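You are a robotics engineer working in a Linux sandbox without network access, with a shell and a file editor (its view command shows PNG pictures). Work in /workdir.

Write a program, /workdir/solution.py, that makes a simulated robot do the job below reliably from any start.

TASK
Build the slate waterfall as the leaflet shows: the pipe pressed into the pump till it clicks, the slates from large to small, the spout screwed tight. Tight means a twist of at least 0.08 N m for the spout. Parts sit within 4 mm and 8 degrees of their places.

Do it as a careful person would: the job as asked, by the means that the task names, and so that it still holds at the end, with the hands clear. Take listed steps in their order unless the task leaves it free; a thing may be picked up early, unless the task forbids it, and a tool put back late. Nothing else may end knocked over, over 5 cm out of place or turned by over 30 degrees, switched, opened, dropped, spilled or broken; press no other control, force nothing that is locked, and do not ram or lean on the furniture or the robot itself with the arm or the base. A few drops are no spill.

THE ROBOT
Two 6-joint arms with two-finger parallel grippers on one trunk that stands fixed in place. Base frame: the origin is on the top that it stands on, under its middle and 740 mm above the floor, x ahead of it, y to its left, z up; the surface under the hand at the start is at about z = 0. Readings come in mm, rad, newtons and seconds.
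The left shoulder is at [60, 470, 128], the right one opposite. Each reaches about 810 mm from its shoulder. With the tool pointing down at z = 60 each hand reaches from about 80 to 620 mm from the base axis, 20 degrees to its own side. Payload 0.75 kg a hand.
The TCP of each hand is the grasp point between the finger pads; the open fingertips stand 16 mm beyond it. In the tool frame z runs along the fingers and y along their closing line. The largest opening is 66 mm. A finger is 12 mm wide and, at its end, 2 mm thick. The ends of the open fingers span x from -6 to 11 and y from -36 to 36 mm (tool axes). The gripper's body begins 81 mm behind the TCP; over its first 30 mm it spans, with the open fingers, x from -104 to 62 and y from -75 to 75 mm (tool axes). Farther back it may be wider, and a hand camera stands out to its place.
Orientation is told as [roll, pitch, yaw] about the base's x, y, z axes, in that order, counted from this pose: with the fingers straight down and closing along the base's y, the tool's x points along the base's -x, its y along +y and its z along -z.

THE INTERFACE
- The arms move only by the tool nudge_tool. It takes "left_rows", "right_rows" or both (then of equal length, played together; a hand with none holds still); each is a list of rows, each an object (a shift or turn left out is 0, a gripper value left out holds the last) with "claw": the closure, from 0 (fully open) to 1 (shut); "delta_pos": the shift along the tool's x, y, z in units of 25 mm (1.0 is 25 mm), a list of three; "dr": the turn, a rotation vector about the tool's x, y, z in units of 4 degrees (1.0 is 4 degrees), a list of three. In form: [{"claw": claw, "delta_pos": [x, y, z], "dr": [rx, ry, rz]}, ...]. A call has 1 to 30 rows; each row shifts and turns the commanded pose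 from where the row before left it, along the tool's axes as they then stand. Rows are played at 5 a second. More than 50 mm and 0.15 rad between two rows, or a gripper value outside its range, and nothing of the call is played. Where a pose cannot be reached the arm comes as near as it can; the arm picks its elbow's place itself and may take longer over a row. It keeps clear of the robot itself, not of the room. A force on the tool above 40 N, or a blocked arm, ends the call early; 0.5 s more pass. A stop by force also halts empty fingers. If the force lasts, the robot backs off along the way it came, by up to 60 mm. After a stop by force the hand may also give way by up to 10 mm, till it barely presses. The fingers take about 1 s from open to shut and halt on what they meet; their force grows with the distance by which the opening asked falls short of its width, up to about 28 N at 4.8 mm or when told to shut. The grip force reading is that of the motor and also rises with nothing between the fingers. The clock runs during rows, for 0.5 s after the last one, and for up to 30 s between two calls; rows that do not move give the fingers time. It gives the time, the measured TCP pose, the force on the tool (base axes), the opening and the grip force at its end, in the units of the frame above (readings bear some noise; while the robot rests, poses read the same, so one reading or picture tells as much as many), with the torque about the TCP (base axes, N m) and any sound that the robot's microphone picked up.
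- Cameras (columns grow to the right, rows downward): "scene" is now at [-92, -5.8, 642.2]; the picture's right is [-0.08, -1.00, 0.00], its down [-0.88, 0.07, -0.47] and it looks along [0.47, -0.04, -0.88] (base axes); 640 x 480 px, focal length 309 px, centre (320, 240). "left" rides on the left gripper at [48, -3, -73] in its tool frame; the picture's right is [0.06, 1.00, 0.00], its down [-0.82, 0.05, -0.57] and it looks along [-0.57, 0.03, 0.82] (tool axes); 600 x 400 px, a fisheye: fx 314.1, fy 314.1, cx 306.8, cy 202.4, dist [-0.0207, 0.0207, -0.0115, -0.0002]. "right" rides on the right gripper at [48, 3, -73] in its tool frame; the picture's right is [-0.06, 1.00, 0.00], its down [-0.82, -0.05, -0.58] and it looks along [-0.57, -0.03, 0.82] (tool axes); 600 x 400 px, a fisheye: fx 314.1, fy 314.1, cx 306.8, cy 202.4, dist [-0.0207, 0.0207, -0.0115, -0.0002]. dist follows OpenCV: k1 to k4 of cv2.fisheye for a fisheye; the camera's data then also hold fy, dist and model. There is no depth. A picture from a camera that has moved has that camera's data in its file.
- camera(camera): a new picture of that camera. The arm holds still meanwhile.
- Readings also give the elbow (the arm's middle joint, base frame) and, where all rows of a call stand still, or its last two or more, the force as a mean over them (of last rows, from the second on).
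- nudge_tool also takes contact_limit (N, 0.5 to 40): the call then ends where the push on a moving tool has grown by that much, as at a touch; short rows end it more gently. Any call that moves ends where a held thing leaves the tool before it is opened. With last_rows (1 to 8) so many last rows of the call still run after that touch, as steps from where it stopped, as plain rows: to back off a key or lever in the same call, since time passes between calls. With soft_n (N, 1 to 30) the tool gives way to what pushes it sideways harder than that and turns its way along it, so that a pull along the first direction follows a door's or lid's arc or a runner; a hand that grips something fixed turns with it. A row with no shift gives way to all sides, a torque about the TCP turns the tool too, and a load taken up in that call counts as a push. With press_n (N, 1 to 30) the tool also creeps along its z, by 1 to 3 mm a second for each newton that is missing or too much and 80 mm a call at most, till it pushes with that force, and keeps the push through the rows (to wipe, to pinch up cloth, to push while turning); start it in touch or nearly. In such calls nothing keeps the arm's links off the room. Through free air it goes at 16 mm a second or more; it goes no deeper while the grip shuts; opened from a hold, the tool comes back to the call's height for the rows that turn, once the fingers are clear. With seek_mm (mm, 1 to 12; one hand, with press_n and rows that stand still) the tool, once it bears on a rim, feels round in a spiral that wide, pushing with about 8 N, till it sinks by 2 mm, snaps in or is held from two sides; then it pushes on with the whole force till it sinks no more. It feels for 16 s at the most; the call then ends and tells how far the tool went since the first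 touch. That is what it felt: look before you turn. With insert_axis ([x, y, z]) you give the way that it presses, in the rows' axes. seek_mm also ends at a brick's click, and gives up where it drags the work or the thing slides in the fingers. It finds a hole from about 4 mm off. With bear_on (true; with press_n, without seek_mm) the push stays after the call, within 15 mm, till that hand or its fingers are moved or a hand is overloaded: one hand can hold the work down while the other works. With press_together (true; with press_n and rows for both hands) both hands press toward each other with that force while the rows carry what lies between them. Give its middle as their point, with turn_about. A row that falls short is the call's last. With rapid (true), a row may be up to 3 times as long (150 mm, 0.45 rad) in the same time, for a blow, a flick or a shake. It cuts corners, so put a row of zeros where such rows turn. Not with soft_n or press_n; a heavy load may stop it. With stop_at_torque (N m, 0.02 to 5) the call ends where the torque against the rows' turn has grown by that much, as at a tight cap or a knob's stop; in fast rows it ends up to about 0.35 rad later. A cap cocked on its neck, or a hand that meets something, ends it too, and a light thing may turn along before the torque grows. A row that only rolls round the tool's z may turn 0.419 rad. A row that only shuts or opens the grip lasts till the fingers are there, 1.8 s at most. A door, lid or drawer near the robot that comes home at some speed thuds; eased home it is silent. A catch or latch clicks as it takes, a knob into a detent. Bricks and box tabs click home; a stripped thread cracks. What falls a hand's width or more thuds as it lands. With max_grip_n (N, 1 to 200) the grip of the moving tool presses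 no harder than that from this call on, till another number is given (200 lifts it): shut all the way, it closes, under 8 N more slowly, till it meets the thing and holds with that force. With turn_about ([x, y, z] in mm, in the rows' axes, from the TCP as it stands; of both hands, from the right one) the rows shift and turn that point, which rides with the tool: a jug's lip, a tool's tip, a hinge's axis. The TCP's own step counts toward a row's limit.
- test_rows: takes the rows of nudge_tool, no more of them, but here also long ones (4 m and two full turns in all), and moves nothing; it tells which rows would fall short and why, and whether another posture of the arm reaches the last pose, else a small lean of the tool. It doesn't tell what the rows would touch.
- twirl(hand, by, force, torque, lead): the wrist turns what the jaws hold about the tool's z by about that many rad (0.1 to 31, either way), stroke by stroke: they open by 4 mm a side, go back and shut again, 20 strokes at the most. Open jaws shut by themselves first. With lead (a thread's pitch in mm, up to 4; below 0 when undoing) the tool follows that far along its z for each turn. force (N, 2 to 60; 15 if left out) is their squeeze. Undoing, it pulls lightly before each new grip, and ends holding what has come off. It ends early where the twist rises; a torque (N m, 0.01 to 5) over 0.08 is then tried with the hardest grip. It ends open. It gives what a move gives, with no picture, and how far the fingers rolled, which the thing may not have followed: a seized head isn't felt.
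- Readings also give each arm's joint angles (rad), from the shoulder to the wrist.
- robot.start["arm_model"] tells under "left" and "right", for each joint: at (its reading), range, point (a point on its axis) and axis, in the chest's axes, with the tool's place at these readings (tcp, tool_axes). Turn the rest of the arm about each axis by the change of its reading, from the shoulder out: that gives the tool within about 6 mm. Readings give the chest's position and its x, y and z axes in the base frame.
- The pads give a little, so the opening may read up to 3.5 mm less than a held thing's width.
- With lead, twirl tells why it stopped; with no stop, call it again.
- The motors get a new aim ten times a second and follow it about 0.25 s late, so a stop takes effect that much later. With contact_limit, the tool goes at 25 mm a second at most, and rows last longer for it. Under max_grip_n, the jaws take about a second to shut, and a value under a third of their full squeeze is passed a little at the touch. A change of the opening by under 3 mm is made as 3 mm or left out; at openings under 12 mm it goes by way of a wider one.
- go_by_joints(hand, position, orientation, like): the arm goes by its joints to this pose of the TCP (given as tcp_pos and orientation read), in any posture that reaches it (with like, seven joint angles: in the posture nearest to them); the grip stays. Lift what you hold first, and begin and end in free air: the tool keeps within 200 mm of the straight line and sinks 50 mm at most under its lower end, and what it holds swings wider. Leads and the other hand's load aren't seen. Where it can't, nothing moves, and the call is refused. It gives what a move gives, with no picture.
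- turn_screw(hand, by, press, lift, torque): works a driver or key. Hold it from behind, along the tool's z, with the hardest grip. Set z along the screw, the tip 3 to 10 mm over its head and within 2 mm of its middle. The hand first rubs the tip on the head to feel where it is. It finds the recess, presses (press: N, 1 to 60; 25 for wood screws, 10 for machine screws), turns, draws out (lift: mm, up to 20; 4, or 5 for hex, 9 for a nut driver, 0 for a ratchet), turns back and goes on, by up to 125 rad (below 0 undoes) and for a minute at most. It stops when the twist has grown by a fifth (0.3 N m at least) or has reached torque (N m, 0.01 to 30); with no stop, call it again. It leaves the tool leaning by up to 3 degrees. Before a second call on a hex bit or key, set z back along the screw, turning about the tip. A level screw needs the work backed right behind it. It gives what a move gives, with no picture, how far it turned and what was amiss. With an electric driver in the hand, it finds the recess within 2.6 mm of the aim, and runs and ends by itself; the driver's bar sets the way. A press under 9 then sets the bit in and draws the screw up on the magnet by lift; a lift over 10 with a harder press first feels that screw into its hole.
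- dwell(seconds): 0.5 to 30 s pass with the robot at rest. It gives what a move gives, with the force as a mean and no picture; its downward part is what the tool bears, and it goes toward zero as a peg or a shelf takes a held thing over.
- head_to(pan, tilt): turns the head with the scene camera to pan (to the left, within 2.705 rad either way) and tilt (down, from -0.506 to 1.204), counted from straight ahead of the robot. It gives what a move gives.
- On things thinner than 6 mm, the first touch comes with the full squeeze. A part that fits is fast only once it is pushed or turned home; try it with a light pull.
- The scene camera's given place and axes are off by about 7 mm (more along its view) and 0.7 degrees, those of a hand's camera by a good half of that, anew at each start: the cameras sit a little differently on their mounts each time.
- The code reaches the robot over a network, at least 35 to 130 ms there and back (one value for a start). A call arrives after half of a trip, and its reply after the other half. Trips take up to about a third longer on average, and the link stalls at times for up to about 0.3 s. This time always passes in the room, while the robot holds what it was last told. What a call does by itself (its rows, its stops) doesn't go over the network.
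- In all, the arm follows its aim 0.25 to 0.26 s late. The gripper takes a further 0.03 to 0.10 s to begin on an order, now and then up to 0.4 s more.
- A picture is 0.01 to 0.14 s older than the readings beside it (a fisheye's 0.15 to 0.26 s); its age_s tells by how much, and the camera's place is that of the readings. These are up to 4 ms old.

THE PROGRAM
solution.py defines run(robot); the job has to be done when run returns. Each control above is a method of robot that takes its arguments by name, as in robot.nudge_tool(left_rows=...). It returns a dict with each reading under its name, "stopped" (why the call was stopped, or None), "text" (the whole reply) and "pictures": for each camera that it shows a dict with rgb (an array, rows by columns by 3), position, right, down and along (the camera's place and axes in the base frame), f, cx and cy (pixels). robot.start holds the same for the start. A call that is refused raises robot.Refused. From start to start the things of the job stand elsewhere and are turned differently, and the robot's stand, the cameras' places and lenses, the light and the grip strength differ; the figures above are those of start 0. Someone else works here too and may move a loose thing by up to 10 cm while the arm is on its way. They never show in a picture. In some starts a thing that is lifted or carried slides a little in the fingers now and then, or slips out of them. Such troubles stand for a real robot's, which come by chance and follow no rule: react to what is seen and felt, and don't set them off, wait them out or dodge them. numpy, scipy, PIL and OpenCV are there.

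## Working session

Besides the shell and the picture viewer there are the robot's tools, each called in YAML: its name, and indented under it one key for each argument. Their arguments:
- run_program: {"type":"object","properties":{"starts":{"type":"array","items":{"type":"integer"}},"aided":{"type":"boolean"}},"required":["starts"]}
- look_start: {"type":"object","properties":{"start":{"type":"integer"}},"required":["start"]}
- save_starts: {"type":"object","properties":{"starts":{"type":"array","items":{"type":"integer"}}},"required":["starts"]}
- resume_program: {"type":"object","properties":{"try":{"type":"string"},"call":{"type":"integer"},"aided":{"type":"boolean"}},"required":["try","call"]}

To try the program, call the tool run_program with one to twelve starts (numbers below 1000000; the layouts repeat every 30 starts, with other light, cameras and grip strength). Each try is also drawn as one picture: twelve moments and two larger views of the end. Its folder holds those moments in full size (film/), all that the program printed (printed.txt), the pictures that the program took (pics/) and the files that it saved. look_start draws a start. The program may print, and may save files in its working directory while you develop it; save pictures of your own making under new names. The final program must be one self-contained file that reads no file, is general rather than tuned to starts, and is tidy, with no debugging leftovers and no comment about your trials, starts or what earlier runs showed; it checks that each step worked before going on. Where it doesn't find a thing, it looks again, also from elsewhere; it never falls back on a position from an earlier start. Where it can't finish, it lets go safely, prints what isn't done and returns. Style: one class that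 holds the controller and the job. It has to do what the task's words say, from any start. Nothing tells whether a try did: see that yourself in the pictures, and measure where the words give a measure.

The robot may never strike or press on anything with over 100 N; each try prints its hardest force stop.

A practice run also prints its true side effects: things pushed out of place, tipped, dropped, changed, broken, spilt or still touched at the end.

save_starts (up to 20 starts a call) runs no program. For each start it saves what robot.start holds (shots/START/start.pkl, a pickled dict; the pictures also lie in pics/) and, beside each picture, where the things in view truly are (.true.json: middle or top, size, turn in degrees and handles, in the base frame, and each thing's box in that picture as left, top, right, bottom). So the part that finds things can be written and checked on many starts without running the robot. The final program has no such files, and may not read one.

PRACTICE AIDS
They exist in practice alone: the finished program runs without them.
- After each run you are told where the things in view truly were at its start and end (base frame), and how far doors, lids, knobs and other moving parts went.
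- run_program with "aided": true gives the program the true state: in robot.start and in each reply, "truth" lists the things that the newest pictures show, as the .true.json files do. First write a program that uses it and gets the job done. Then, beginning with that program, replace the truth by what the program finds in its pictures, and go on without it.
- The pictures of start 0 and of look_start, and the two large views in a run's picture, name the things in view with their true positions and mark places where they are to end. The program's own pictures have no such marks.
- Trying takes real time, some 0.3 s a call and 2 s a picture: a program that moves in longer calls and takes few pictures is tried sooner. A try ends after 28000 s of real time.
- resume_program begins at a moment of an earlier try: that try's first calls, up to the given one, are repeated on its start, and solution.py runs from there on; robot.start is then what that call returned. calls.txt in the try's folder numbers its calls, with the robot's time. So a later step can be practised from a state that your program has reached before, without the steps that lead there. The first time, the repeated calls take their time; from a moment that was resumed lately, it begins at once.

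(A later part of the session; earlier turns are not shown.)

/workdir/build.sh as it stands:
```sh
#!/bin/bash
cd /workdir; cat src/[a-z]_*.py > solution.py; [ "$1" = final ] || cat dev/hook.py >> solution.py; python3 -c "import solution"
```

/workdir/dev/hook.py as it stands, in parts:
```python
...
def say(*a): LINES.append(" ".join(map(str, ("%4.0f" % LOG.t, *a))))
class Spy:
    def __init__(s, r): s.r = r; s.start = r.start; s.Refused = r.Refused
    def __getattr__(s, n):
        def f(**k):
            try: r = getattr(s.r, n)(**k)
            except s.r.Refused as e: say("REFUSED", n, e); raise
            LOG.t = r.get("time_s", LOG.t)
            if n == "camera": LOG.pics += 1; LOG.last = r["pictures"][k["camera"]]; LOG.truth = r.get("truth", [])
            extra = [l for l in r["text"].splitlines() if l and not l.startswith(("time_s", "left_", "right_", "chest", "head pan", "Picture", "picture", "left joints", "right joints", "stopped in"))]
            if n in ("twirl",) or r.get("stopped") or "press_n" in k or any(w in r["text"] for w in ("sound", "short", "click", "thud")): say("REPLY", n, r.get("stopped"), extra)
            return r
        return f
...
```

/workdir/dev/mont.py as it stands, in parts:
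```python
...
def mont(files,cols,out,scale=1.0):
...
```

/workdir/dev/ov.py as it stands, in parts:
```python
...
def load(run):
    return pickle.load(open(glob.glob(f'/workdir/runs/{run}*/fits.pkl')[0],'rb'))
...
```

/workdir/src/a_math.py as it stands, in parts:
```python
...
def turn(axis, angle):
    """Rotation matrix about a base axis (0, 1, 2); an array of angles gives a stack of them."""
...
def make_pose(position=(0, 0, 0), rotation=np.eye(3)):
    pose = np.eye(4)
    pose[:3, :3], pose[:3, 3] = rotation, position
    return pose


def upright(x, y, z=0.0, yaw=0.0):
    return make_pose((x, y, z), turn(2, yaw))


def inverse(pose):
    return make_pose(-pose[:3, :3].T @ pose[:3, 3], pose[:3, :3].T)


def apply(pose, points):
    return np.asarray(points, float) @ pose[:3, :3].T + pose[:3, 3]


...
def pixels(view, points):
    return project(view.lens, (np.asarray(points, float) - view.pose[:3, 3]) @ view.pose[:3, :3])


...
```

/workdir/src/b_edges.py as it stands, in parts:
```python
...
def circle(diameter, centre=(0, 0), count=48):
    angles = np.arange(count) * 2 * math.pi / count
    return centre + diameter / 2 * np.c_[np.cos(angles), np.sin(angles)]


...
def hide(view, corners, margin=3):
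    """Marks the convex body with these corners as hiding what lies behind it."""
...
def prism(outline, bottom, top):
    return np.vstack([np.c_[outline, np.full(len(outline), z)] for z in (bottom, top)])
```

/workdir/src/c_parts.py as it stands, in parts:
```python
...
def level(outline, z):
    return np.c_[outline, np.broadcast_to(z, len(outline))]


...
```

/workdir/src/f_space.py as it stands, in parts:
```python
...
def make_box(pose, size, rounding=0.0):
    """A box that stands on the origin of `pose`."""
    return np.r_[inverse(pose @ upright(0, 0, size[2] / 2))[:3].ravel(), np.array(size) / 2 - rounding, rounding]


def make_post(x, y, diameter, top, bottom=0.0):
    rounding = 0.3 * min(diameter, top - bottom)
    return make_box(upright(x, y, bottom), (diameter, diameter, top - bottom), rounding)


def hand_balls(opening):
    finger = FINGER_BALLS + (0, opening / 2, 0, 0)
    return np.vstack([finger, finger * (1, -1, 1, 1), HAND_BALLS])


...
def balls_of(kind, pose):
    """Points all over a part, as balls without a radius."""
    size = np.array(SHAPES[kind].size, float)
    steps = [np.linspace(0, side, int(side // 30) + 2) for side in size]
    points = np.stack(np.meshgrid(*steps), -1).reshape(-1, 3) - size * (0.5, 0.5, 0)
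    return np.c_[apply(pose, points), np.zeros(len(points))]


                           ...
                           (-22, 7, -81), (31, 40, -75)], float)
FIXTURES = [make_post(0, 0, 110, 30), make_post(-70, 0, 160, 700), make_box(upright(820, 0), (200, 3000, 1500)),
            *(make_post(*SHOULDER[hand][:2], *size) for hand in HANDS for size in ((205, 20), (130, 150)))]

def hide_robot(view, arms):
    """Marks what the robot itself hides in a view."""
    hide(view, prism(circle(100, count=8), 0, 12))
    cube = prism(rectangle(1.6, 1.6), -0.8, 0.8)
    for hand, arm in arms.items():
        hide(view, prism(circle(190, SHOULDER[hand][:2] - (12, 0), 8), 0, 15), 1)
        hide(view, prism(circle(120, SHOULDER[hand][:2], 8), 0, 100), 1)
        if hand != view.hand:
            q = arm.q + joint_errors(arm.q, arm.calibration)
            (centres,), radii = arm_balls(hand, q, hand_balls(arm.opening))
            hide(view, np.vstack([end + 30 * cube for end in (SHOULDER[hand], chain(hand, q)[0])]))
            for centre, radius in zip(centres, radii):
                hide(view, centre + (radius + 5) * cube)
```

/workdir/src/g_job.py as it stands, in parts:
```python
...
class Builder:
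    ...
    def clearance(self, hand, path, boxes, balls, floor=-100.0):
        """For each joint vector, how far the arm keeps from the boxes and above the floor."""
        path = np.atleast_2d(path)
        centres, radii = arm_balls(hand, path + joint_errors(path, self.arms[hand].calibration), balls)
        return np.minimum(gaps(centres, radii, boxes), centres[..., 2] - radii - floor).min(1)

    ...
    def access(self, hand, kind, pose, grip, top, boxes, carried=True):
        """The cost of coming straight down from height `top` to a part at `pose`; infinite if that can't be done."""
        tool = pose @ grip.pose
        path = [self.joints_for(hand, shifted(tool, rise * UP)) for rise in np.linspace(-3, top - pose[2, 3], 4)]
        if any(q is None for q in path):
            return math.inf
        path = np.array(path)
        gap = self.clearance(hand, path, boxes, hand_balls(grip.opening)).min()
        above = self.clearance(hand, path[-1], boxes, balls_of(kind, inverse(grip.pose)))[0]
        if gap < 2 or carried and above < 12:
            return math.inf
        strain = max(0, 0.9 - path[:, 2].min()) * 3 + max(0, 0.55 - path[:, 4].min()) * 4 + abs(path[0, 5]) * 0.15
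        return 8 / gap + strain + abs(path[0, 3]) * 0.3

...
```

```bash
cd /workdir && ./lg 038 | sed -n '/=== pipe/,$p'
```

```text
 239 install ======== pipe
 246 confirm -> True left pipe (156.7 323.0 5.0 y0.0 t0.0) 1.86 #74 true riser pipe [158.0, 322.0, 84.0] y-101
 246 pick pipe left lean 41 w 12 cost 4.6 from (156.7 323.0 5.0 y75.0 t0.0) to (178.1 10.5 26.0 y-148.0 t0.0)
 255 fit#75 grasp pipe sup 0.93 seen 0.96 moved [-0.4  0.5 -0.1] [0.3 0.1 0. ]
 264 steps 83:0.2,-0.2,0.1|2 73:-0.1,0.4,-0.3|2 65:0.2,-0.4,-0.5|2 58:0.4,-0.6,-0.3|2 52:-0.3,0.4,-0.6|2 47:-0.3,0.1,-0.2|2 43:0.2,0.4,-0.5|1
 270 check_hold -> #76 sup 0.90 moved [ 0.4  0.2 -0.5] [-0.1 -0.6 -0. ] at (155.6 321.8 99.1 y75.1 t0.4) w10.5
 270 pick -> width 10.5
 270 place left
 284 check_hold -> #77 sup 0.80 moved [ 0. -0. -0.] [-0. -0. -0.] at (180.2 11.3 98.6 y-148.0 t0.5) w10.7
 287 check_hold -> #78 sup 0.82 moved [ 0. -0.  0.] [-0. -0.  0.] at (180.4 12.8 67.1 y-147.9 t0.8) w10.7
 287 fit#79 check_guide pump sup 0.78 seen 0.47 moved [ 0.4 -0.  -0. ] [-0.  0. -0.]
 292 lower -> 64:2.2,1.4,-1.0|1 58:1.8,1.7,-0.8|1 53:-0.4,1.3,-1.7|2 49:-0.0,-0.7,1.2|2 46:0.4,-0.2,-1.4|0
 296 enter -> True after 5 steps: 45:-0.1,0.5,-1.9|-2 42:-0.1,-0.4,-0.3|2 38:-0.3,0.5,-1.2|1 36:-0.1,-0.2,0.2|2 33:-0.2,-0.4,0.1|2
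 297 check_hold -> #80 sup 0.78 moved [ 0. -0.  0.] [-0. -0. -0.] at (178.7 10.4 32.1 y-148.3 t0.1) w10.7
 299 lower -> CONTACT 27:0.5,-0.1,0.5|1 24:-0.1,-0.6,2.5|4 21:-0.1,-0.8,5.4|10
 300 check_hold -> #81 sup 0.81 moved [-0. -0.  0.] [-0.  0. -0.] at (179.1 10.3 26.0 y-148.0 t0.3) w10.7
 300 insert -> True rel (-0.3 0.5 -0.0 y-0.0 t0.3)
 321 fit#85 measure pipe sup 0.90 seen 1.00 moved [-0.2 -0.5  1.2] [-0.3  0.4 -0. ] rel (0.8 -0.5 27.1 y-150.0 t0.4)
 321 inspect -> left basin (178.0 11.4 -0.1 y2.0 t0.0) true waterfall basin [178.0, 9.0, 28.0] y2
 328 fit#86 grasp pipe sup 0.90 seen 1.00 moved [ 0.3 -0.7 -0. ] [-0.4 -0.2  0. ]
 335 steps 221:-1.2,0.5,-1.0|3 211:-0.5,1.0,-1.4|3 203:-0.2,0.6,2.5|2 196:0.2,-0.2,-1.4|2 190:-0.1,0.2,-1.1|2 185:0.0,-0.4,-0.4|3 181:-0.2,0.4,-0.2|0
 341 push -> False 10 (179.3 12.6 26.5 y-72.9 t0.7) F[-0.3 -1.3  1.7] w6.3
 344 push -> False 15 (179.3 12.4 25.6 y-72.9 t0.7) F[-0.4  2.3  0.4] w6.3
 347 push -> False 20 (179.1 12.2 25.6 y-72.9 t0.6) F[0.6 1.5 0.3] w6.3
 350 push -> False 25 (179.1 11.8 25.5 y-72.9 t0.6) F[0.2 0.9 0.1] w6.3
 352 push -> False 30 (179.0 11.3 25.5 y-72.9 t0.5) F[ 1.7 -2.9  0.9] w6.3
 355 push -> False 34 (178.6 12.0 25.5 y-72.9 t0.5) F[-0.9  1.3  0.4] w6.3
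 358 press_home -> False
 370 fit#90 measure pipe sup 0.91 seen 1.00 moved [-0.5 -0.  -1.4] [ 0.3  0.1 -0. ] rel (0.6 0.2 25.8 y-150.0 t0.3)
 370 inspect -> left basin (178.1 11.4 -0.1 y1.9 t0.0) true waterfall basin [178.0, 9.0, 28.0] y2
 370 install ======== deck
 376 confirm -> True left deck (332.4 297.0 0.0 y90.4 t0.0) 1.97 #91 true basin deck [334.0, 295.0, 11.0] y-90
 376 pick deck left lean 41 w 28 cost 1.9 from (332.4 297.0 0.0 y90.4 t0.0) to (178.7 11.4 46.0 y-178.1 t0.0)
 388 fit#92 grasp deck sup 0.94 seen 0.79 moved [-0.1 -0.2 -1. ] [ 0.  0. -0.]
 396 steps 55:0.7,-0.7,-0.3|1 45:0.5,-0.4,-0.5|2 37:-0.2,0.2,-0.5|1 30:-0.1,0.4,-0.8|1 24:0.2,0.1,-0.1|2 19:-1.1,0.8,-0.8|1 15:-0.6,0.4,0.0|2
 402 check_hold -> #93 sup 0.87 moved [0.2 0.7 0.4] [0.2 0.1 0.2] at (333.6 295.7 99.4 y90.6 t0.6) w27.4
 402 pick -> width 27.4
 402 place left
 418 check_hold -> #94 sup 0.79 moved [-0.  0. -0.] [ 0. -0.  0.] at (180.0 12.6 205.9 y-178.1 t0.6) w27.4
 418 fit#95 check_guide pipe sup 0.00 seen 0.00 moved [0. 0. 0.] [0. 0. 0.]
 422 lower -> 198:2.0,0.1,-2.3|1 192:0.9,0.4,-3.1|0 187:0.3,1.1,-2.4|-1 183:-0.7,0.7,-1.9|-0 180:-0.2,0.2,-1.0|0
 426 enter -> True after 5 steps: 179:-0.3,0.6,-0.6|-3 176:-0.4,0.5,-1.7|-1 172:0.1,0.1,-0.4|0 170:0.9,0.2,-1.2|-1 167:0.9,-0.4,-1.6|-1
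 428 check_hold -> #96 sup 0.78 moved [ 0.  0. -0.] [-0. -0.  0.] at (180.0 10.9 165.0 y-178.0 t0.4) w27.4
 447 lower -> CONTACT 152:-0.1,0.6,-0.6|0 147:0.1,0.0,1.1|1 142:-0.2,-0.3,-0.2|1 137:0.6,-1.0,0.7|2 132:0.3,-0.5,0.4|-0 127:0.0,-0.6,0.3|0 122:0.1,-0.5,0.4|0 .. 67:0.2,-0.4,-0.5|1 62:-0.6,0.1,0.3|-0 57:-0.8,0.1,-0.1|-1 52:-0.2,-1.6,3.2|4 47:0.1,-1.6,5.3|6
 448 check_hold -> #106 sup 0.89 moved [0.1 0.7 0.3] [ 2.2 -0.2  0.1] at (179.0 9.4 52.0 y-178.1 t2.8) w27.6
 458 REPLY nudge_tool stopped in row 3 (left hand): it sank and bears again, or is held from two sides; the commanded pose is now the measured one ['the left tool went since the first touch: [-0.8, 1.6, -7.0]']
 458 press -> 5 (177.5 11.2 45.0 y-176.7 t1.5) F[ 0.4 -0.1  0.4]
 460 check_hold -> #116 sup 0.86 moved [-0.3 -0.3  0.9] [-1.2  0.8 -1. ] at (178.2 12.0 45.5 y-177.8 t0.2) w27.6
 460 insert -> True rel (0.5 -0.6 -0.5 y0.3 t0.2)
 478 fit#120 measure pipe sup 0.91 seen 0.94 moved [ 0.1 -0.3  0.3] [-0.  -0.1  0. ] rel (0.3 0.4 26.0 y-150.0 t0.3)
 478 fit#121 measure deck sup 0.94 seen 0.83 moved [0.4 0.1 0.2] [ 0.  -0.2 -0.3] rel (-0.3 0.5 45.7 y180.0 t0.1)
 478 inspect -> left basin (178.1 11.4 0.0 y2.0 t0.0) true waterfall basin [177.0, 10.0, 28.0] y2
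 478 install ======== cup
 546 calibrated right [0.46, 0.25, 0.18, 0.38, 0.18, 0.35, 0.38, 0.33, 0.22] [-1.6 -0.3  0.   5.1  0.3  2.1] [-6.7 -1.7 -1.9]
 551 confirm -> True right cup (161.4 -339.1 0.0 y0.0 t0.0) 1.68 #163 true plant cup [161.0, -342.0, 33.0] y-166
 562 fit#167 measure pipe sup 0.88 seen 0.94 moved [-0.1  0.4 -0.2] [ 0.3 -0.1  0. ] rel (0.6 0.1 25.8 y-150.0 t0.1)
 562 fit#168 measure deck sup 0.96 seen 0.82 moved [-0.  -0.4 -0.4] [ 0.4 -0.1  0.1] rel (-0.3 0.9 45.3 y-179.9 t0.4)
 562 inspect -> right basin (177.6 11.7 -0.0 y1.7 t0.0) true waterfall basin [177.0, 10.0, 28.0] y2
 562 pick cup right lean 18 w 38 cost 3.5 from (161.4 -339.1 0.0 y30.0 t0.0) to (101.4 -36.9 23.0 y32.0 t0.0)
 570 fit#169 grasp cup sup 0.72 seen 0.58 moved [ 0.3 -1.   0.8] [0. 0. 0.]
 577 steps 78:-0.9,-0.8,-0.2|2 68:0.5,-0.6,0.0|2 60:-1.0,-0.1,-1.1|1 53:-0.8,0.0,-0.2|1 47:-0.1,0.2,-0.3|2 42:0.6,0.8,-0.6|2 38:0.9,-0.2,-0.4|2
 584 check_hold -> #170 sup 0.74 moved [ 0.  -0.2  0.3] [ 0.2 -0.6  0. ] at (161.1 -340.3 100.4 y30.3 t0.5) w36.8
 584 pick -> width 36.8
 584 place right
 584 TROUBLE in place the right arm finds no way with the cup
 584 recover 
 585 place right
 585 TROUBLE in place the right arm finds no way with the cup
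 585 recover 
 586 place right
 586 TROUBLE in place the right arm finds no way with the cup
 586 recover 
```

```bash
cd /workdir && ls runs/038*/film | head -20; grep -h "riser pipe" runs/027*/printed.txt | head -3 | cut -c1-300; tail -5 runs/038*/calls.txt; ls runs/027*
```

```text
00_0s.png
01_17s.png
02_50s.png
03_86s.png
04_109s.png
05_136s.png
06_181s.png
07_227s.png
08_291s.png
09_369s.png
10_487s.png
11_586s.png
381 582.8 s nudge_tool
382 583.9 s dwell
383 584.0 s camera
384 584.8 s go_by_joints
385 585.7 s go_by_joints
calls.txt
film
film.png
fits.pkl
log.txt
pics
printed.txt
solution.py
steps.pkl
```

View /workdir/runs/038_start60/film.png

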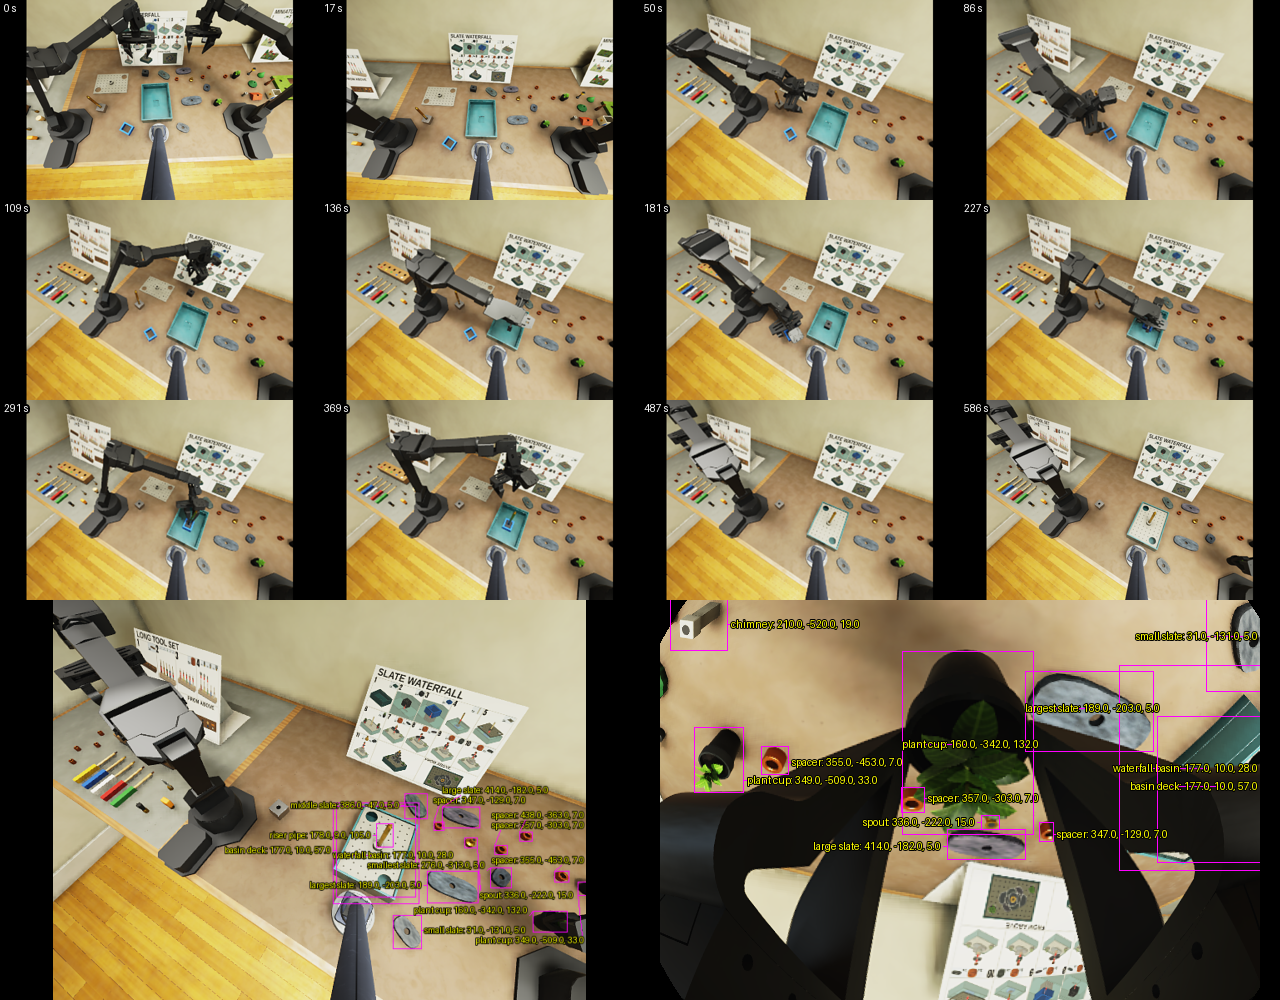

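```bash
cd /workdir/dev && cat > t41.py <<'E'
from ov import *
F,I=load('038_'); seen={}; ims=[]
for f in F:
    for v in f['views']:
        if v[1] and v[0] not in seen: seen[v[0]]=v
L=[]
for i,v in seen.items():
    V=Record(lens=v[3],pose=v[2]); p=np.array([-20,0,120.]); c=apply(inverse(V.pose),p)
    uv=pixels(V,p)
    if c[2]>0 and 60<uv[0]<540 and 10<uv[1]<390: L.append((i,v))
print([(i,np.round(v[2][:3,3]).tolist()) for i,v in L])
for i,v in L[::max(1,len(L)//4)][:4]:
    V=Record(lens=v[3],pose=v[2]); im=np.uint8(255*(cv2.imdecode(I[i],1)[:,:,::-1]/255.)**.7).copy(); im=cv2.resize(im,None,fx=1.4,fy=1.4)
    for z in range(0,400,40):
        for p in pixels(V,level(circle(50,(-z*0.15,0),16),z)): cv2.circle(im,(int(p[0]*1.4),int(p[1]*1.4)),1,(0,0,255),-1)
    ims.append(im[::-1,::-1])
mont(ims,2,'/workdir/view/a.png')
E
python3 t41.py
```

```text
[(5, [263.0, 107.0, 310.0]), (8, [264.0, 5.0, 305.0]), (10, [346.0, 72.0, 224.0]), (11, [-27.0, 220.0, 275.0]), (12, [256.0, 293.0, 279.0]), (4, [140.0, 168.0, 325.0]), (14, [246.0, 128.0, 204.0]), (23, [247.0, 128.0, 197.0]), (26, [61.0, 223.0, 185.0]), (32, [246.0, 128.0, 197.0]), (36, [248.0, 58.0, 171.0]), (37, [248.0, 59.0, 140.0]), (38, [247.0, 57.0, 104.0]), (39, [247.0, 57.0, 97.0]), (41, [248.0, 130.0, 295.0]), (44, [248.0, 131.0, 296.0]), (48, [238.0, 79.0, 255.0]), (49, [238.0, 77.0, 213.0]), (50, [237.0, 77.0, 99.0]), (51, [236.0, 79.0, 93.0]), (53, [249.0, 131.0, 296.0]), (54, [138.0, -148.0, 318.0]), (56, [269.0, -75.0, 309.0]), (59, [272.0, 33.0, 300.0]), (60, [353.0, -44.0, 221.0]), (61, [258.0, -265.0, 278.0]), (62, [-24.0, -197.0, 273.0]), (64, [249.0, -104.0, 300.0])]
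```

View /workdir/view/a.png

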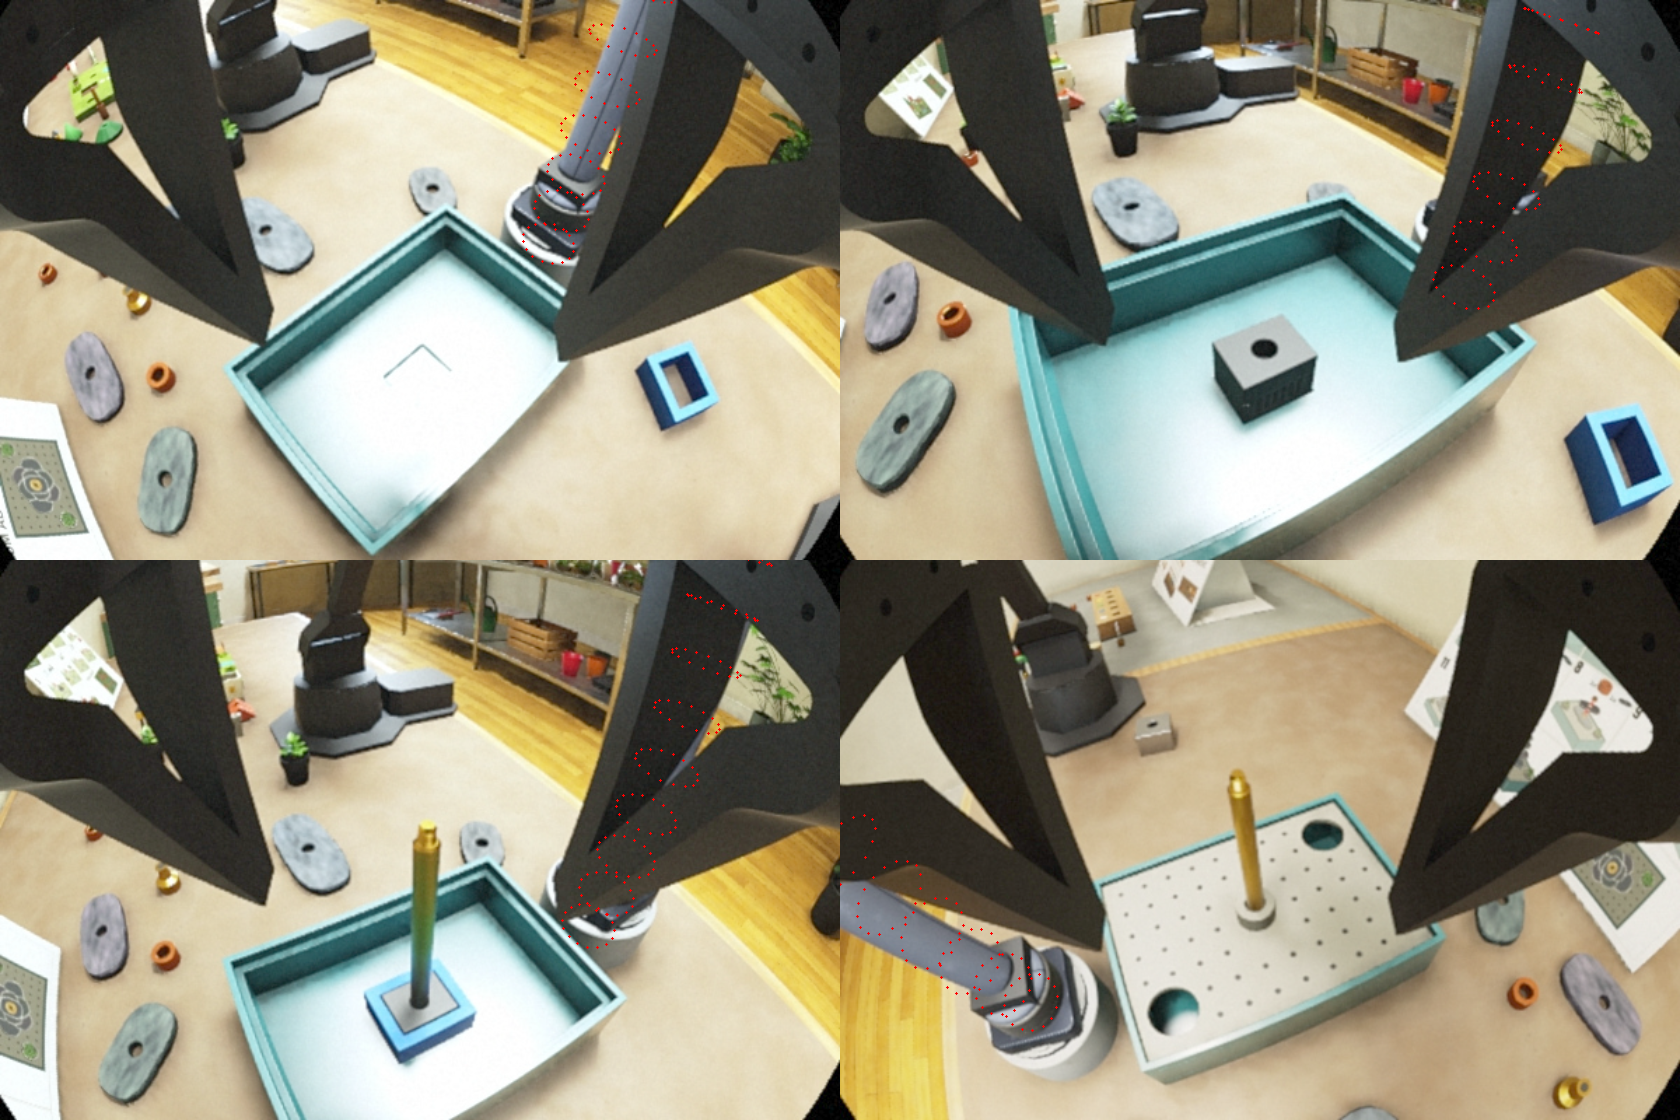

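```bash
cd /workdir/dev && cat >> t41.py <<'E'
ims=[]
for i in (5,64,62,11):
    v=seen[i]; V=Record(lens=v[3],pose=v[2]); im=np.uint8(255*(cv2.imdecode(I[i],1)[:,:,::-1]/255.)**.7).copy(); im=cv2.resize(im,None,fx=1.4,fy=1.4)
    rings=[level(circle(100,(0,0),24),z) for z in (0,45)]+[level(circle(70,(0,0),24),z) for z in (100,)]+[level(circle(44,(-(z-70)*0.22,0),16),z) for z in range(140,500,40)]
    for r in rings:
        for p in pixels(V,r): cv2.circle(im,(int(p[0]*1.4),int(p[1]*1.4)),1,(0,0,255),-1)
    ims.append(im[::-1,::-1])
mont(ims,2,'/workdir/view/a.png')
E
python3 t41.py >/dev/null
```

```text
(no output)
```

View /workdir/view/a.png

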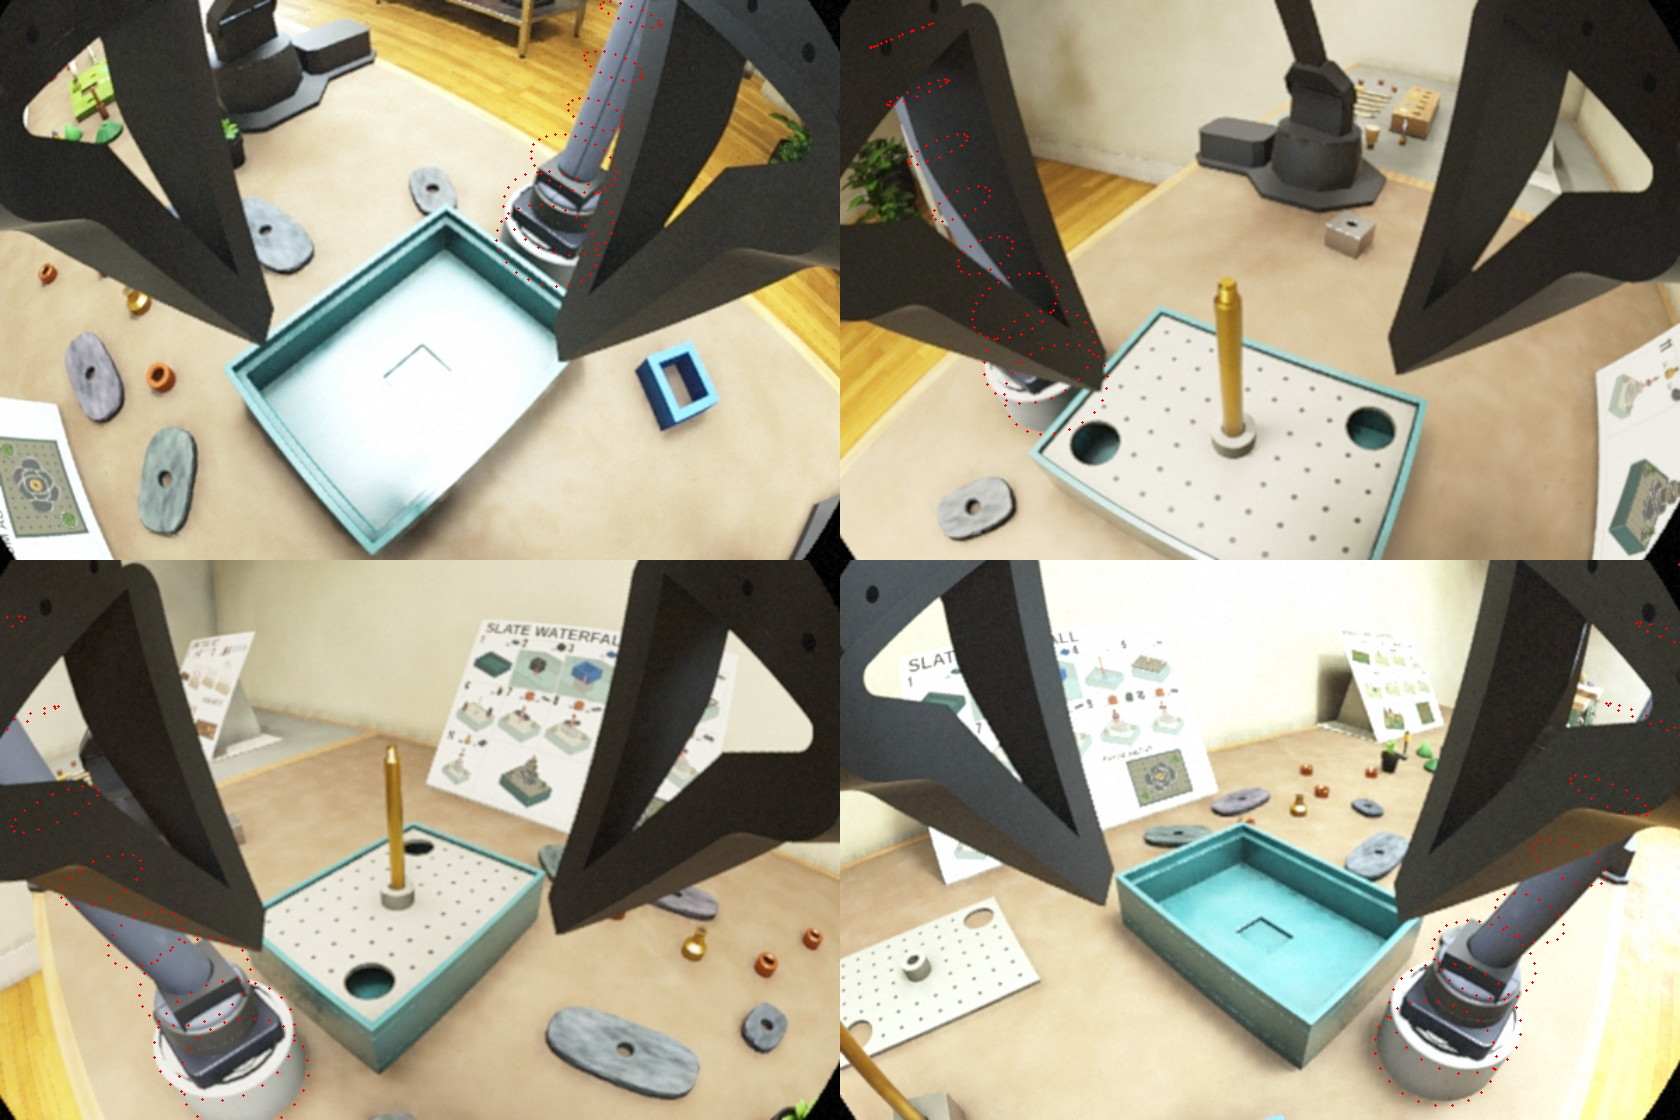

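```bash
cd /workdir && python3 - <<'E'
p='src/f_space.py'; s=open(p).read()
s=s.replace('''FIXTURES = [make_post(0, 0, 110, 30), make_post(-70, 0, 160, 700), make_box(upright(820, 0), (200, 3000, 1500)),
''','''FIXTURES = [make_box(upright(0, 0), (96, 96, 50), 20), make_post(0, 0, 66, 90), make_post(-110, 0, 130, 720, 540),
            make_box(make_pose((0, 0, 65), turn(1, -0.23)), (46, 46, 560), 18), make_box(upright(820, 0), (200, 3000, 1500)),
''')
s=s.replace("hide(view, prism(circle(100, count=8), 0, 12))","hide(view, prism(circle(98, count=12), 0, 45), 1)")
open(p,'w').write(s)
p='src/g_job.py'; s=open(p).read()
s=s.replace('''        gap = self.clearance(hand, path, boxes, hand_balls(grip.opening)).min()
        above = self.clearance(hand, path[-1], boxes, balls_of(kind, inverse(grip.pose)))[0]
        if gap < 2 or carried and above < 12:
''','''        balls = hand_balls(grip.opening)
        gap = self.clearance(hand, path, boxes, balls).min()
        above = self.clearance(hand, path[-1], boxes, np.vstack([balls, balls_of(kind, inverse(grip.pose))]) if carried else balls)
        if gap < 2 or above[0] < 12:
''')
open(p,'w').write(s)
p='dev/hook.py'; s=open(p).read()
s=s.replace('''            if n in ("twirl",)''','''            import re
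            for l in extra:
                key = re.sub(r"[-0-9.]+", "", l)
                if key not in SEEN: SEEN.add(key); say("NEWLINE", n, l[:200])
            for key in r:
                if key not in SEEN: SEEN.add(key); say("NEWKEY", key)
            if n in ("twirl",)''').replace("class Spy:","SEEN = set()\nclass Spy:")
open(p,'w').write(s)
E
./build.sh
```

```text
(no output)
```

run_program:
  starts: [60]
  aided: true

```text
start 60: the program ran to its end; ended at 841 s after 530 calls; force stops 0; side effects: none; picture: runs/039_start60/film.png
truly, at the start (base frame, mm): waterfall basin middle [178.0, 9.0, 28.0], turned 2.0 degrees; cordless pump middle [396.0, 75.0, 17.0], turned -100.0 degrees; filter jacket middle [35.0, 168.0, 13.0], turned -119.0 degrees; basin deck middle [334.0, 295.0, 11.0], turned -90.0 degrees; largest slate middle [189.0, -203.0, 5.0], turned -84.0 degrees; spacer middle [347.0, -129.0, 7.0], turned -92.0 degrees; large slate middle [414.0, -182.0, 5.0], turned -84.0 degrees; spacer middle [355.0, -453.0, 7.0], turned 47.0 degrees; middle slate middle [386.0, -47.0, 5.0], turned 47.0 degrees; spacer middle [357.0, -303.0, 7.0], turned -123.0 degrees; small slate middle [31.0, -131.0, 5.0], turned -117.0 degrees; spacer middle [438.0, -363.0, 7.0], turned -86.0 degrees; smallest slate middle [276.0, -313.0, 5.0], turned 160.0 degrees; plant cup middle [161.0, -342.0, 33.0], turned -166.0 degrees; plant cup middle [349.0, -509.0, 33.0], turned -8.0 degrees; riser pipe middle [158.0, 322.0, 84.0], turned -101.0 degrees
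truly, at the end (base frame, mm): waterfall basin middle [178.0, 9.0, 28.0], turned 2.0 degrees; basin deck middle [177.0, 9.0, 57.0], turned -178.0 degrees; largest slate middle [189.0, -203.0, 5.0], turned -84.0 degrees; spacer middle [347.0, -129.0, 7.0], turned -92.0 degrees; large slate middle [414.0, -182.0, 5.0], turned -84.0 degrees; spacer middle [355.0, -453.0, 7.0], turned 47.0 degrees; middle slate middle [386.0, -47.0, 5.0], turned 47.0 degrees; spacer middle [357.0, -303.0, 7.0], turned -123.0 degrees; small slate middle [31.0, -131.0, 5.0], turned -117.0 degrees; spacer middle [438.0, -363.0, 7.0], turned -86.0 degrees; smallest slate middle [276.0, -313.0, 5.0], turned 160.0 degrees; plant cup middle [253.0, 58.0, 56.0], turned 111.0 degrees; plant cup middle [372.0, -570.0, 19.0], turned 149.0 degrees; riser pipe middle [177.0, 10.0, 105.0], turned -145.0 degrees; spout middle [336.0, -222.0, 15.0], turned 57.0 degrees; cottage roof middle [200.0, -590.0, 16.0], turned -90.0 degrees
SystemError('too many recoveries')
END t=841 cpu=26 pics=99
```

```bash
cd /workdir && ./lg 039 NEWLINE; ./lg 039 NEWKEY | awk '{printf "%s:%s ",$1,$3}'; echo; W=260 ./lg 039 | sed -n '/=== pipe/,$p' | grep -v "check_guide\|steps\|NEW"
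```

```text
  15 NEWLINE camera taken
 330 NEWLINE nudge_tool heard: snap
7:stopped 7:text 7:time_s 7:left_tcp_pos 7:left_orientation 7:left_contact_force 7:left_moment 7:left_grip_width 7:left_grip_force 7:left_joint 7:left_elbow 7:right_tcp_pos 7:right_orientation 7:right_contact_force 7:right_moment 7:right_grip_width 7:right_grip_force 7:right_joint 7:right_elbow 7:left 7:chest 7:chest 7:head 7:truth 7:pictures 12:right 15:left_mean 15:right_mean 330:heard 557:stopped 
 236 install ======== pipe
 243 confirm -> True left pipe (157.1 322.9 5.0 y0.0 t0.0) 1.81 #56 true riser pipe [158.0, 322.0, 84.0] y-101
 243 pick pipe left lean 41 w 12 cost 4.4 from (157.1 322.9 5.0 y75.0 t0.0) to (177.4 10.5 26.0 y31.6 t0.0)
 251 fit#57 grasp pipe sup 0.89 seen 0.96 moved [-0.7  0.3  0. ] [0.1 0.1 0. ]
 267 check_hold -> #58 sup 0.90 moved [ 0.  -0.1  0. ] [ 0.2 -0.  -0. ] at (156.3 320.1 99.7 y75.2 t0.5) w10.5
 267 pick -> width 10.5
 267 place left
 273 check_hold -> #59 sup 0.82 moved [0. 0. 0.] [ 0. -0. -0.] at (175.8 9.5 98.8 y31.5 t0.5) w10.5
 276 check_hold -> #60 sup 0.90 moved [0. 0. 0.] [ 0. -0.  0.] at (175.5 9.5 67.8 y31.5 t0.5) w10.5
 280 lower -> 64:-0.9,-0.5,-1.3|1 58:0.1,-0.2,-1.5|1 53:0.4,0.2,-0.8|1 49:0.3,0.5,-1.6|1 46:-1.2,0.6,-2.2|-1
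 285 check_hold -> #62 sup 0.89 moved [ 0. -0.  0.] [-0. -0. -0.] at (176.8 10.6 32.5 y31.7 t0.1) w10.5
 288 lower -> CONTACT 27:-0.2,0.1,0.8|2 24:0.2,-0.2,2.6|4 21:0.4,-0.3,5.5|10
 289 check_hold -> #63 sup 0.85 moved [-0. -0. -0.] [ 0.  0. -0.] at (176.7 9.7 26.5 y31.5 t0.4) w10.5
 289 insert -> True rel (-0.4 -0.2 0.5 y-0.3 t0.4)
 307 fit#67 measure pipe sup 0.94 seen 1.00 moved [0.9 0.1 0.9] [ 0.2  0.3 -0. ] rel (-0.6 -0.9 27.3 y29.5 t0.1)
 307 inspect -> left basin (177.9 11.5 -0.0 y2.0 t0.0) true waterfall basin [178.0, 9.0, 28.0] y2
 314 fit#68 grasp pipe sup 0.93 seen 1.00 moved [ 0.2 -0.2 -0.1] [ 0.1 -0.1 -0. ]
 328 push -> False 10 (178.3 12.6 26.9 y-73.5 t0.4) F[ 0.1 -0.8  0.9] w6.3
 330 push -> False 15 (177.9 12.9 25.7 y-73.5 t0.5) F[-0.7 -0.5  0.6] w6.3
 333 push -> False 20 (177.5 12.6 25.5 y-73.5 t0.4) F[-0.9  2.3 -0.4] w6.3
 336 push -> False 25 (177.4 13.3 25.4 y-73.5 t0.5) F[ 0.3 -1.2 -0.7] w6.3
 339 push -> False 30 (177.2 14.3 25.5 y-73.5 t0.7) F[-0.5  3.  -0.3] w6.3
 342 push -> False 34 (177.2 14.2 25.4 y-73.5 t0.7) F[-0.9  2.4 -0.5] w6.3
 345 press_home -> False
 356 fit#72 measure pipe sup 0.88 seen 1.00 moved [ 0.6  1.4 -1.2] [-0.1  0.   0. ] rel (-0.6 0.6 26.0 y29.5 t0.1)
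 356 inspect -> left basin (178.0 11.5 -0.0 y2.0 t0.0) true waterfall basin [178.0, 9.0, 28.0] y2
 356 install ======== deck
 362 confirm -> True left deck (332.3 296.9 0.0 y90.4 t0.0) 1.96 #73 true basin deck [334.0, 295.0, 11.0] y-90
 362 pick deck left lean 41 w 28 cost 1.9 from (332.3 296.9 0.0 y90.4 t0.0) to (177.4 12.0 46.0 y2.0 t0.0)
 374 fit#74 grasp deck sup 0.92 seen 0.76 moved [-0.1 -0.1 -0.8] [0. 0. 0.]
 387 check_hold -> #75 sup 0.68 moved [0.6 0.1 0.1] [0.2 0.3 0.1] at (332.6 295.7 99.2 y90.7 t0.8) w27.1
 387 pick -> width 27.1
 387 place left
 395 check_hold -> #85 sup 0.71 moved [-0.  -0.1 -4.1] [-0.3 -0.2  1.3] at (175.6 9.8 202.5 y3.2 t0.5) w27.0
 399 lower -> 198:-0.6,-0.4,-3.7|-1 192:-0.3,-0.6,-1.2|-0 187:-0.2,-0.5,-0.8|0 183:-0.3,-0.1,-1.4|1 180:-0.4,-0.1,0.9|-0
 404 check_hold -> #96 sup 0.77 moved [-0.  -0.  -2.7] [-0.  -0.   0.4] at (176.8 11.7 164.3 y2.2 t0.1) w27.0
 426 lower -> CONTACT 152:0.6,1.1,-0.5|1 147:-0.5,-0.3,-0.3|1 142:-0.4,-0.4,-0.7|0 137:0.3,0.8,-1.4|-1 132:-0.2,-0.2,-0.2|0 127:-0.3,-0.4,1.1|1 122:-0.2,0.1,0.3|0 .. 57:-0.1,0.0,0.0|-0 52:-0.1,-0.6,0.5|0 47:-0.2,-0.0,0.4|1 44:-0.0,0.1,1.6|2 41:0.3,0.1,4.4|7
 427 check_hold -> #97 sup 0.80 moved [0. 0. 0.] [ 0.1  0.2 -0. ] at (177.6 12.0 45.3 y1.8 t0.1) w27.0
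 427 insert -> True rel (0.2 -0.0 -0.7 y-0.2 t0.1)
 444 fit#101 measure pipe sup 0.91 seen 0.94 moved [-0.1  0.  -0.1] [-0.1  0.1  0. ] rel (-0.6 0.6 25.9 y29.5 t0.1)
 444 fit#102 measure deck sup 0.96 seen 0.82 moved [0.  0.5 0.2] [-0.1  0.2  0.1] rel (-0.3 1.0 45.6 y-0.1 t0.1)
 444 inspect -> left basin (177.6 11.0 -0.1 y1.9 t0.0) true waterfall basin [178.0, 9.0, 28.0] y2
 444 install ======== cup
 512 calibrated right [0.49, 0.34, 0.25, 0.39, 0.27, 0.37, 0.43, 0.4, 0.26] [-1.5 -0.2 -0.1  5.1  0.5  2.4] [-6.8 -1.4 -2.4]
 519 confirm -> True right cup (351.4 -506.5 0.0 y0.0 t0.0) 1.74 #144 true plant cup [349.0, -509.0, 33.0] y-8
 533 fit#148 measure pipe sup 0.85 seen 0.94 moved [ 0.4 -0.3 -0. ] [-0.2  0.1  0. ] rel (-0.1 0.5 25.9 y29.5 t0.2)
 533 fit#149 measure deck sup 0.96 seen 0.83 moved [ 0.1  0.  -0. ] [-0.4 -0.1 -0.1] rel (-0.3 1.0 45.5 y-0.1 t0.4)
 533 inspect -> right basin (177.3 11.7 -0.1 y1.7 t0.0) true waterfall basin [178.0, 9.0, 28.0] y2
 533 pick cup right lean 38 w 38 cost 3.9 from (351.4 -506.5 0.0 y-150.0 t0.0) to (253.7 60.5 23.0 y136.9 t0.0)
 545 fit#150 grasp cup sup 0.76 seen 0.43 moved [-2.6  0.3  1.4] [0. 0. 0.]
 557 REPLY nudge_tool stopped in row 5 (right hand): the held thing left the tool; the commanded pose is now the measured one []
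 557 TROUBLE in pick the right arm was stopped: stopped in row 5 (right hand): the held thing left the tool; the commanded pose is now the measured one
 557 recover 
 568 confirm -> False right cup (350.0 -505.1 0.0 y0.0 t0.0) 3.00 #151
 574 confirm -> True right cup (161.4 -338.8 0.0 y0.0 t0.0) 1.70 #156 true plant cup [161.0, -342.0, 33.0] y-166
 574 pick cup right lean 38 w 38 cost 3.9 from (161.4 -338.8 0.0 y-105.0 t0.0) to (253.7 60.9 23.0 y136.6 t0.0)
 586 fit#157 grasp cup sup 0.37 seen 0.57 moved [-0.3 -0.5  1.9] [0. 0. 0.]
 586 TROUBLE in pick the cup isn't where it was
 586 recover 
 597 confirm -> False right cup (161.4 -338.8 0.0 y0.0 t0.0) 1.70 #158
 611 survey -> leaflets [array([490.9,  21.9]), array([ 486. , -913.1])] largest(190,-199)1.98 smallest(277,-310)1.93 spacer(357,-450)1.91 spacer(359,-300)1.86 spout(339,-218)1.85 large(427,-189)0.95 middle(400,-52)0.92 spacer(359,-134)0.84 spacer(451,-374)0.7
 623 confirm -> True right cup (83.8 -330.0 0.0 y0.0 t0.0) 1.67 #162 true plant cup [84.0, -333.0, 33.0] y-160
 623 pick cup right lean 38 w 38 cost 4.4 from (83.8 -330.0 0.0 y-135.0 t0.0) to (253.7 60.9 23.0 y136.6 t0.0)
 635 fit#163 grasp cup sup 0.74 seen 0.39 moved [-0.8 -0.1  1.2] [0. 0. 0.]
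 649 check_hold -> #164 sup 0.90 moved [ 0.9 -0.   0.4] [ 0.5 -1.5  0. ] at (83.1 -329.0 101.3 y-134.8 t0.7) w36.8
 649 pick -> width 36.8
 649 place right
 658 check_hold -> #165 sup 0.85 moved [-0.  0. -0.] [ 0.  0. -0.] at (257.2 61.6 119.1 y136.4 t0.4) w36.8
 661 check_hold -> #166 sup 0.89 moved [-0.  0. -0.] [ 0.  0. -0.] at (256.4 61.0 80.4 y136.6 t0.3) w36.8
 665 lower -> 76:1.7,-0.7,0.7|1 70:0.4,-1.1,-0.9|1 65:0.4,-0.4,-1.2|2 61:1.0,-0.2,0.3|1 58:0.3,-0.2,-0.6|2
 670 check_hold -> #168 sup 0.81 moved [-0.  0. -0.] [-0. -0.  0.] at (253.9 62.6 44.5 y136.9 t0.2) w36.8
 675 lower -> CONTACT 40:-0.5,0.1,0.9|1 35:0.5,-0.1,-0.1|1 30:-0.5,0.1,-0.9|1 24:-0.3,0.2,0.0|2 21:-0.0,0.2,2.2|3 18:-0.3,0.7,4.0|8
 677 check_hold -> #178 sup 0.85 moved [0.4 0.1 0.9] [ 0.1 -0.8  0. ] at (253.3 63.4 23.3 y136.8 t1.7) w36.9
 677 insert -> True rel (2.1 -1.3 0.3 y-0.1 t1.7)
 694 fit#182 measure pipe sup 0.82 seen 0.94 moved [ 0.3  0.  -0.5] [ 0.1 -0.1 -0. ] rel (0.1 0.6 25.4 y29.5 t0.1)
 694 fit#183 measure deck sup 0.93 seen 0.77 moved [-1.2 -0.5 -0.1] [ 0.2  0.  -0.2] rel (-0.9 0.2 45.6 y0.0 t0.2)
 694 fit#184 measure cup sup 0.70 seen 0.36 moved [-0.9  1.9  0.1] [-0.   0.3  0. ] rel (76.8 47.4 23.4 y135.1 t1.4)
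 694 inspect -> right basin (177.0 11.6 -0.0 y1.6 t0.0) true waterfall basin [178.0, 9.0, 28.0] y2
 694 install ======== cup
 710 survey -> leaflets [array([490.9,  21.9]), array([ 486. , -913.1])] largest(190,-199)1.95 smallest(277,-310)1.93 spacer(357,-450)1.91 small(31,-127)1.89 spacer(359,-300)1.86 spout(339,-218)1.85 large(427,-189)0.95 middle(400,-52)0.93 spacer(359,-134)0.84 
 841 TROUBLE in fetch no cup was found
 841 recover 
```

```bash
cd /workdir && ./lg 039 | sed -n '/^ 533/,/^ 597/p' | cut -c1-250; awk '$2>548 && $2<560' runs/039*/calls.txt; cd dev; python3 ov.py 039_ 150 151f 163 164
```

```text
 533 fit#148 measure pipe sup 0.85 seen 0.94 moved [ 0.4 -0.3 -0. ] [-0.2  0.1  0. ] rel (-0.1 0.5 25.9 y29.5 t0.2)
 533 fit#149 measure deck sup 0.96 seen 0.83 moved [ 0.1  0.  -0. ] [-0.4 -0.1 -0.1] rel (-0.3 1.0 45.5 y-0.1 t0.4)
 533 inspect -> right basin (177.3 11.7 -0.1 y1.7 t0.0) true waterfall basin [178.0, 9.0, 28.0] y2
 533 pick cup right lean 38 w 38 cost 3.9 from (351.4 -506.5 0.0 y-150.0 t0.0) to (253.7 60.5 23.0 y136.9 t0.0)
 545 fit#150 grasp cup sup 0.76 seen 0.43 moved [-2.6  0.3  1.4] [0. 0. 0.]
 552 steps 80:0.5,0.2,-0.8|1 70:0.2,0.8,-1.0|2 62:0.8,0.3,-0.2|2 55:0.0,-0.5,-0.0|2 49:0.3,-0.3,-0.3|2 44:0.5,0.5,0.5|1 40:0.1,-0.3,0.7|2
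 557 NEWKEY stopped in row 5 (right hand)
 557 REPLY nudge_tool stopped in row 5 (right hand): the held thing left the tool; the commanded pose is now the measured one []
 557 TROUBLE in pick the right arm was stopped: stopped in row 5 (right hand): the held thing left the tool; the commanded pose is now the measured one
 557 recover 
 568 confirm -> False right cup (350.0 -505.1 0.0 y0.0 t0.0) 3.00 #151
 574 confirm -> True right cup (161.4 -338.8 0.0 y0.0 t0.0) 1.70 #156 true plant cup [161.0, -342.0, 33.0] y-166
 574 pick cup right lean 38 w 38 cost 3.9 from (161.4 -338.8 0.0 y-105.0 t0.0) to (253.7 60.9 23.0 y136.6 t0.0)
 586 fit#157 grasp cup sup 0.37 seen 0.57 moved [-0.3 -0.5  1.9] [0. 0. 0.]
 586 TROUBLE in pick the cup isn't where it was
 586 recover 
 597 confirm -> False right cup (161.4 -338.8 0.0 y0.0 t0.0) 1.70 #158
363 548.2 s nudge_tool
364 549.0 s nudge_tool
365 550.0 s nudge_tool
366 550.8 s nudge_tool
367 551.6 s nudge_tool
368 552.5 s nudge_tool
369 554.5 s nudge_tool
370 555.8 s dwell
371 557.4 s nudge_tool
372 558.6 s nudge_tool
373 559.4 s go_by_joints
```

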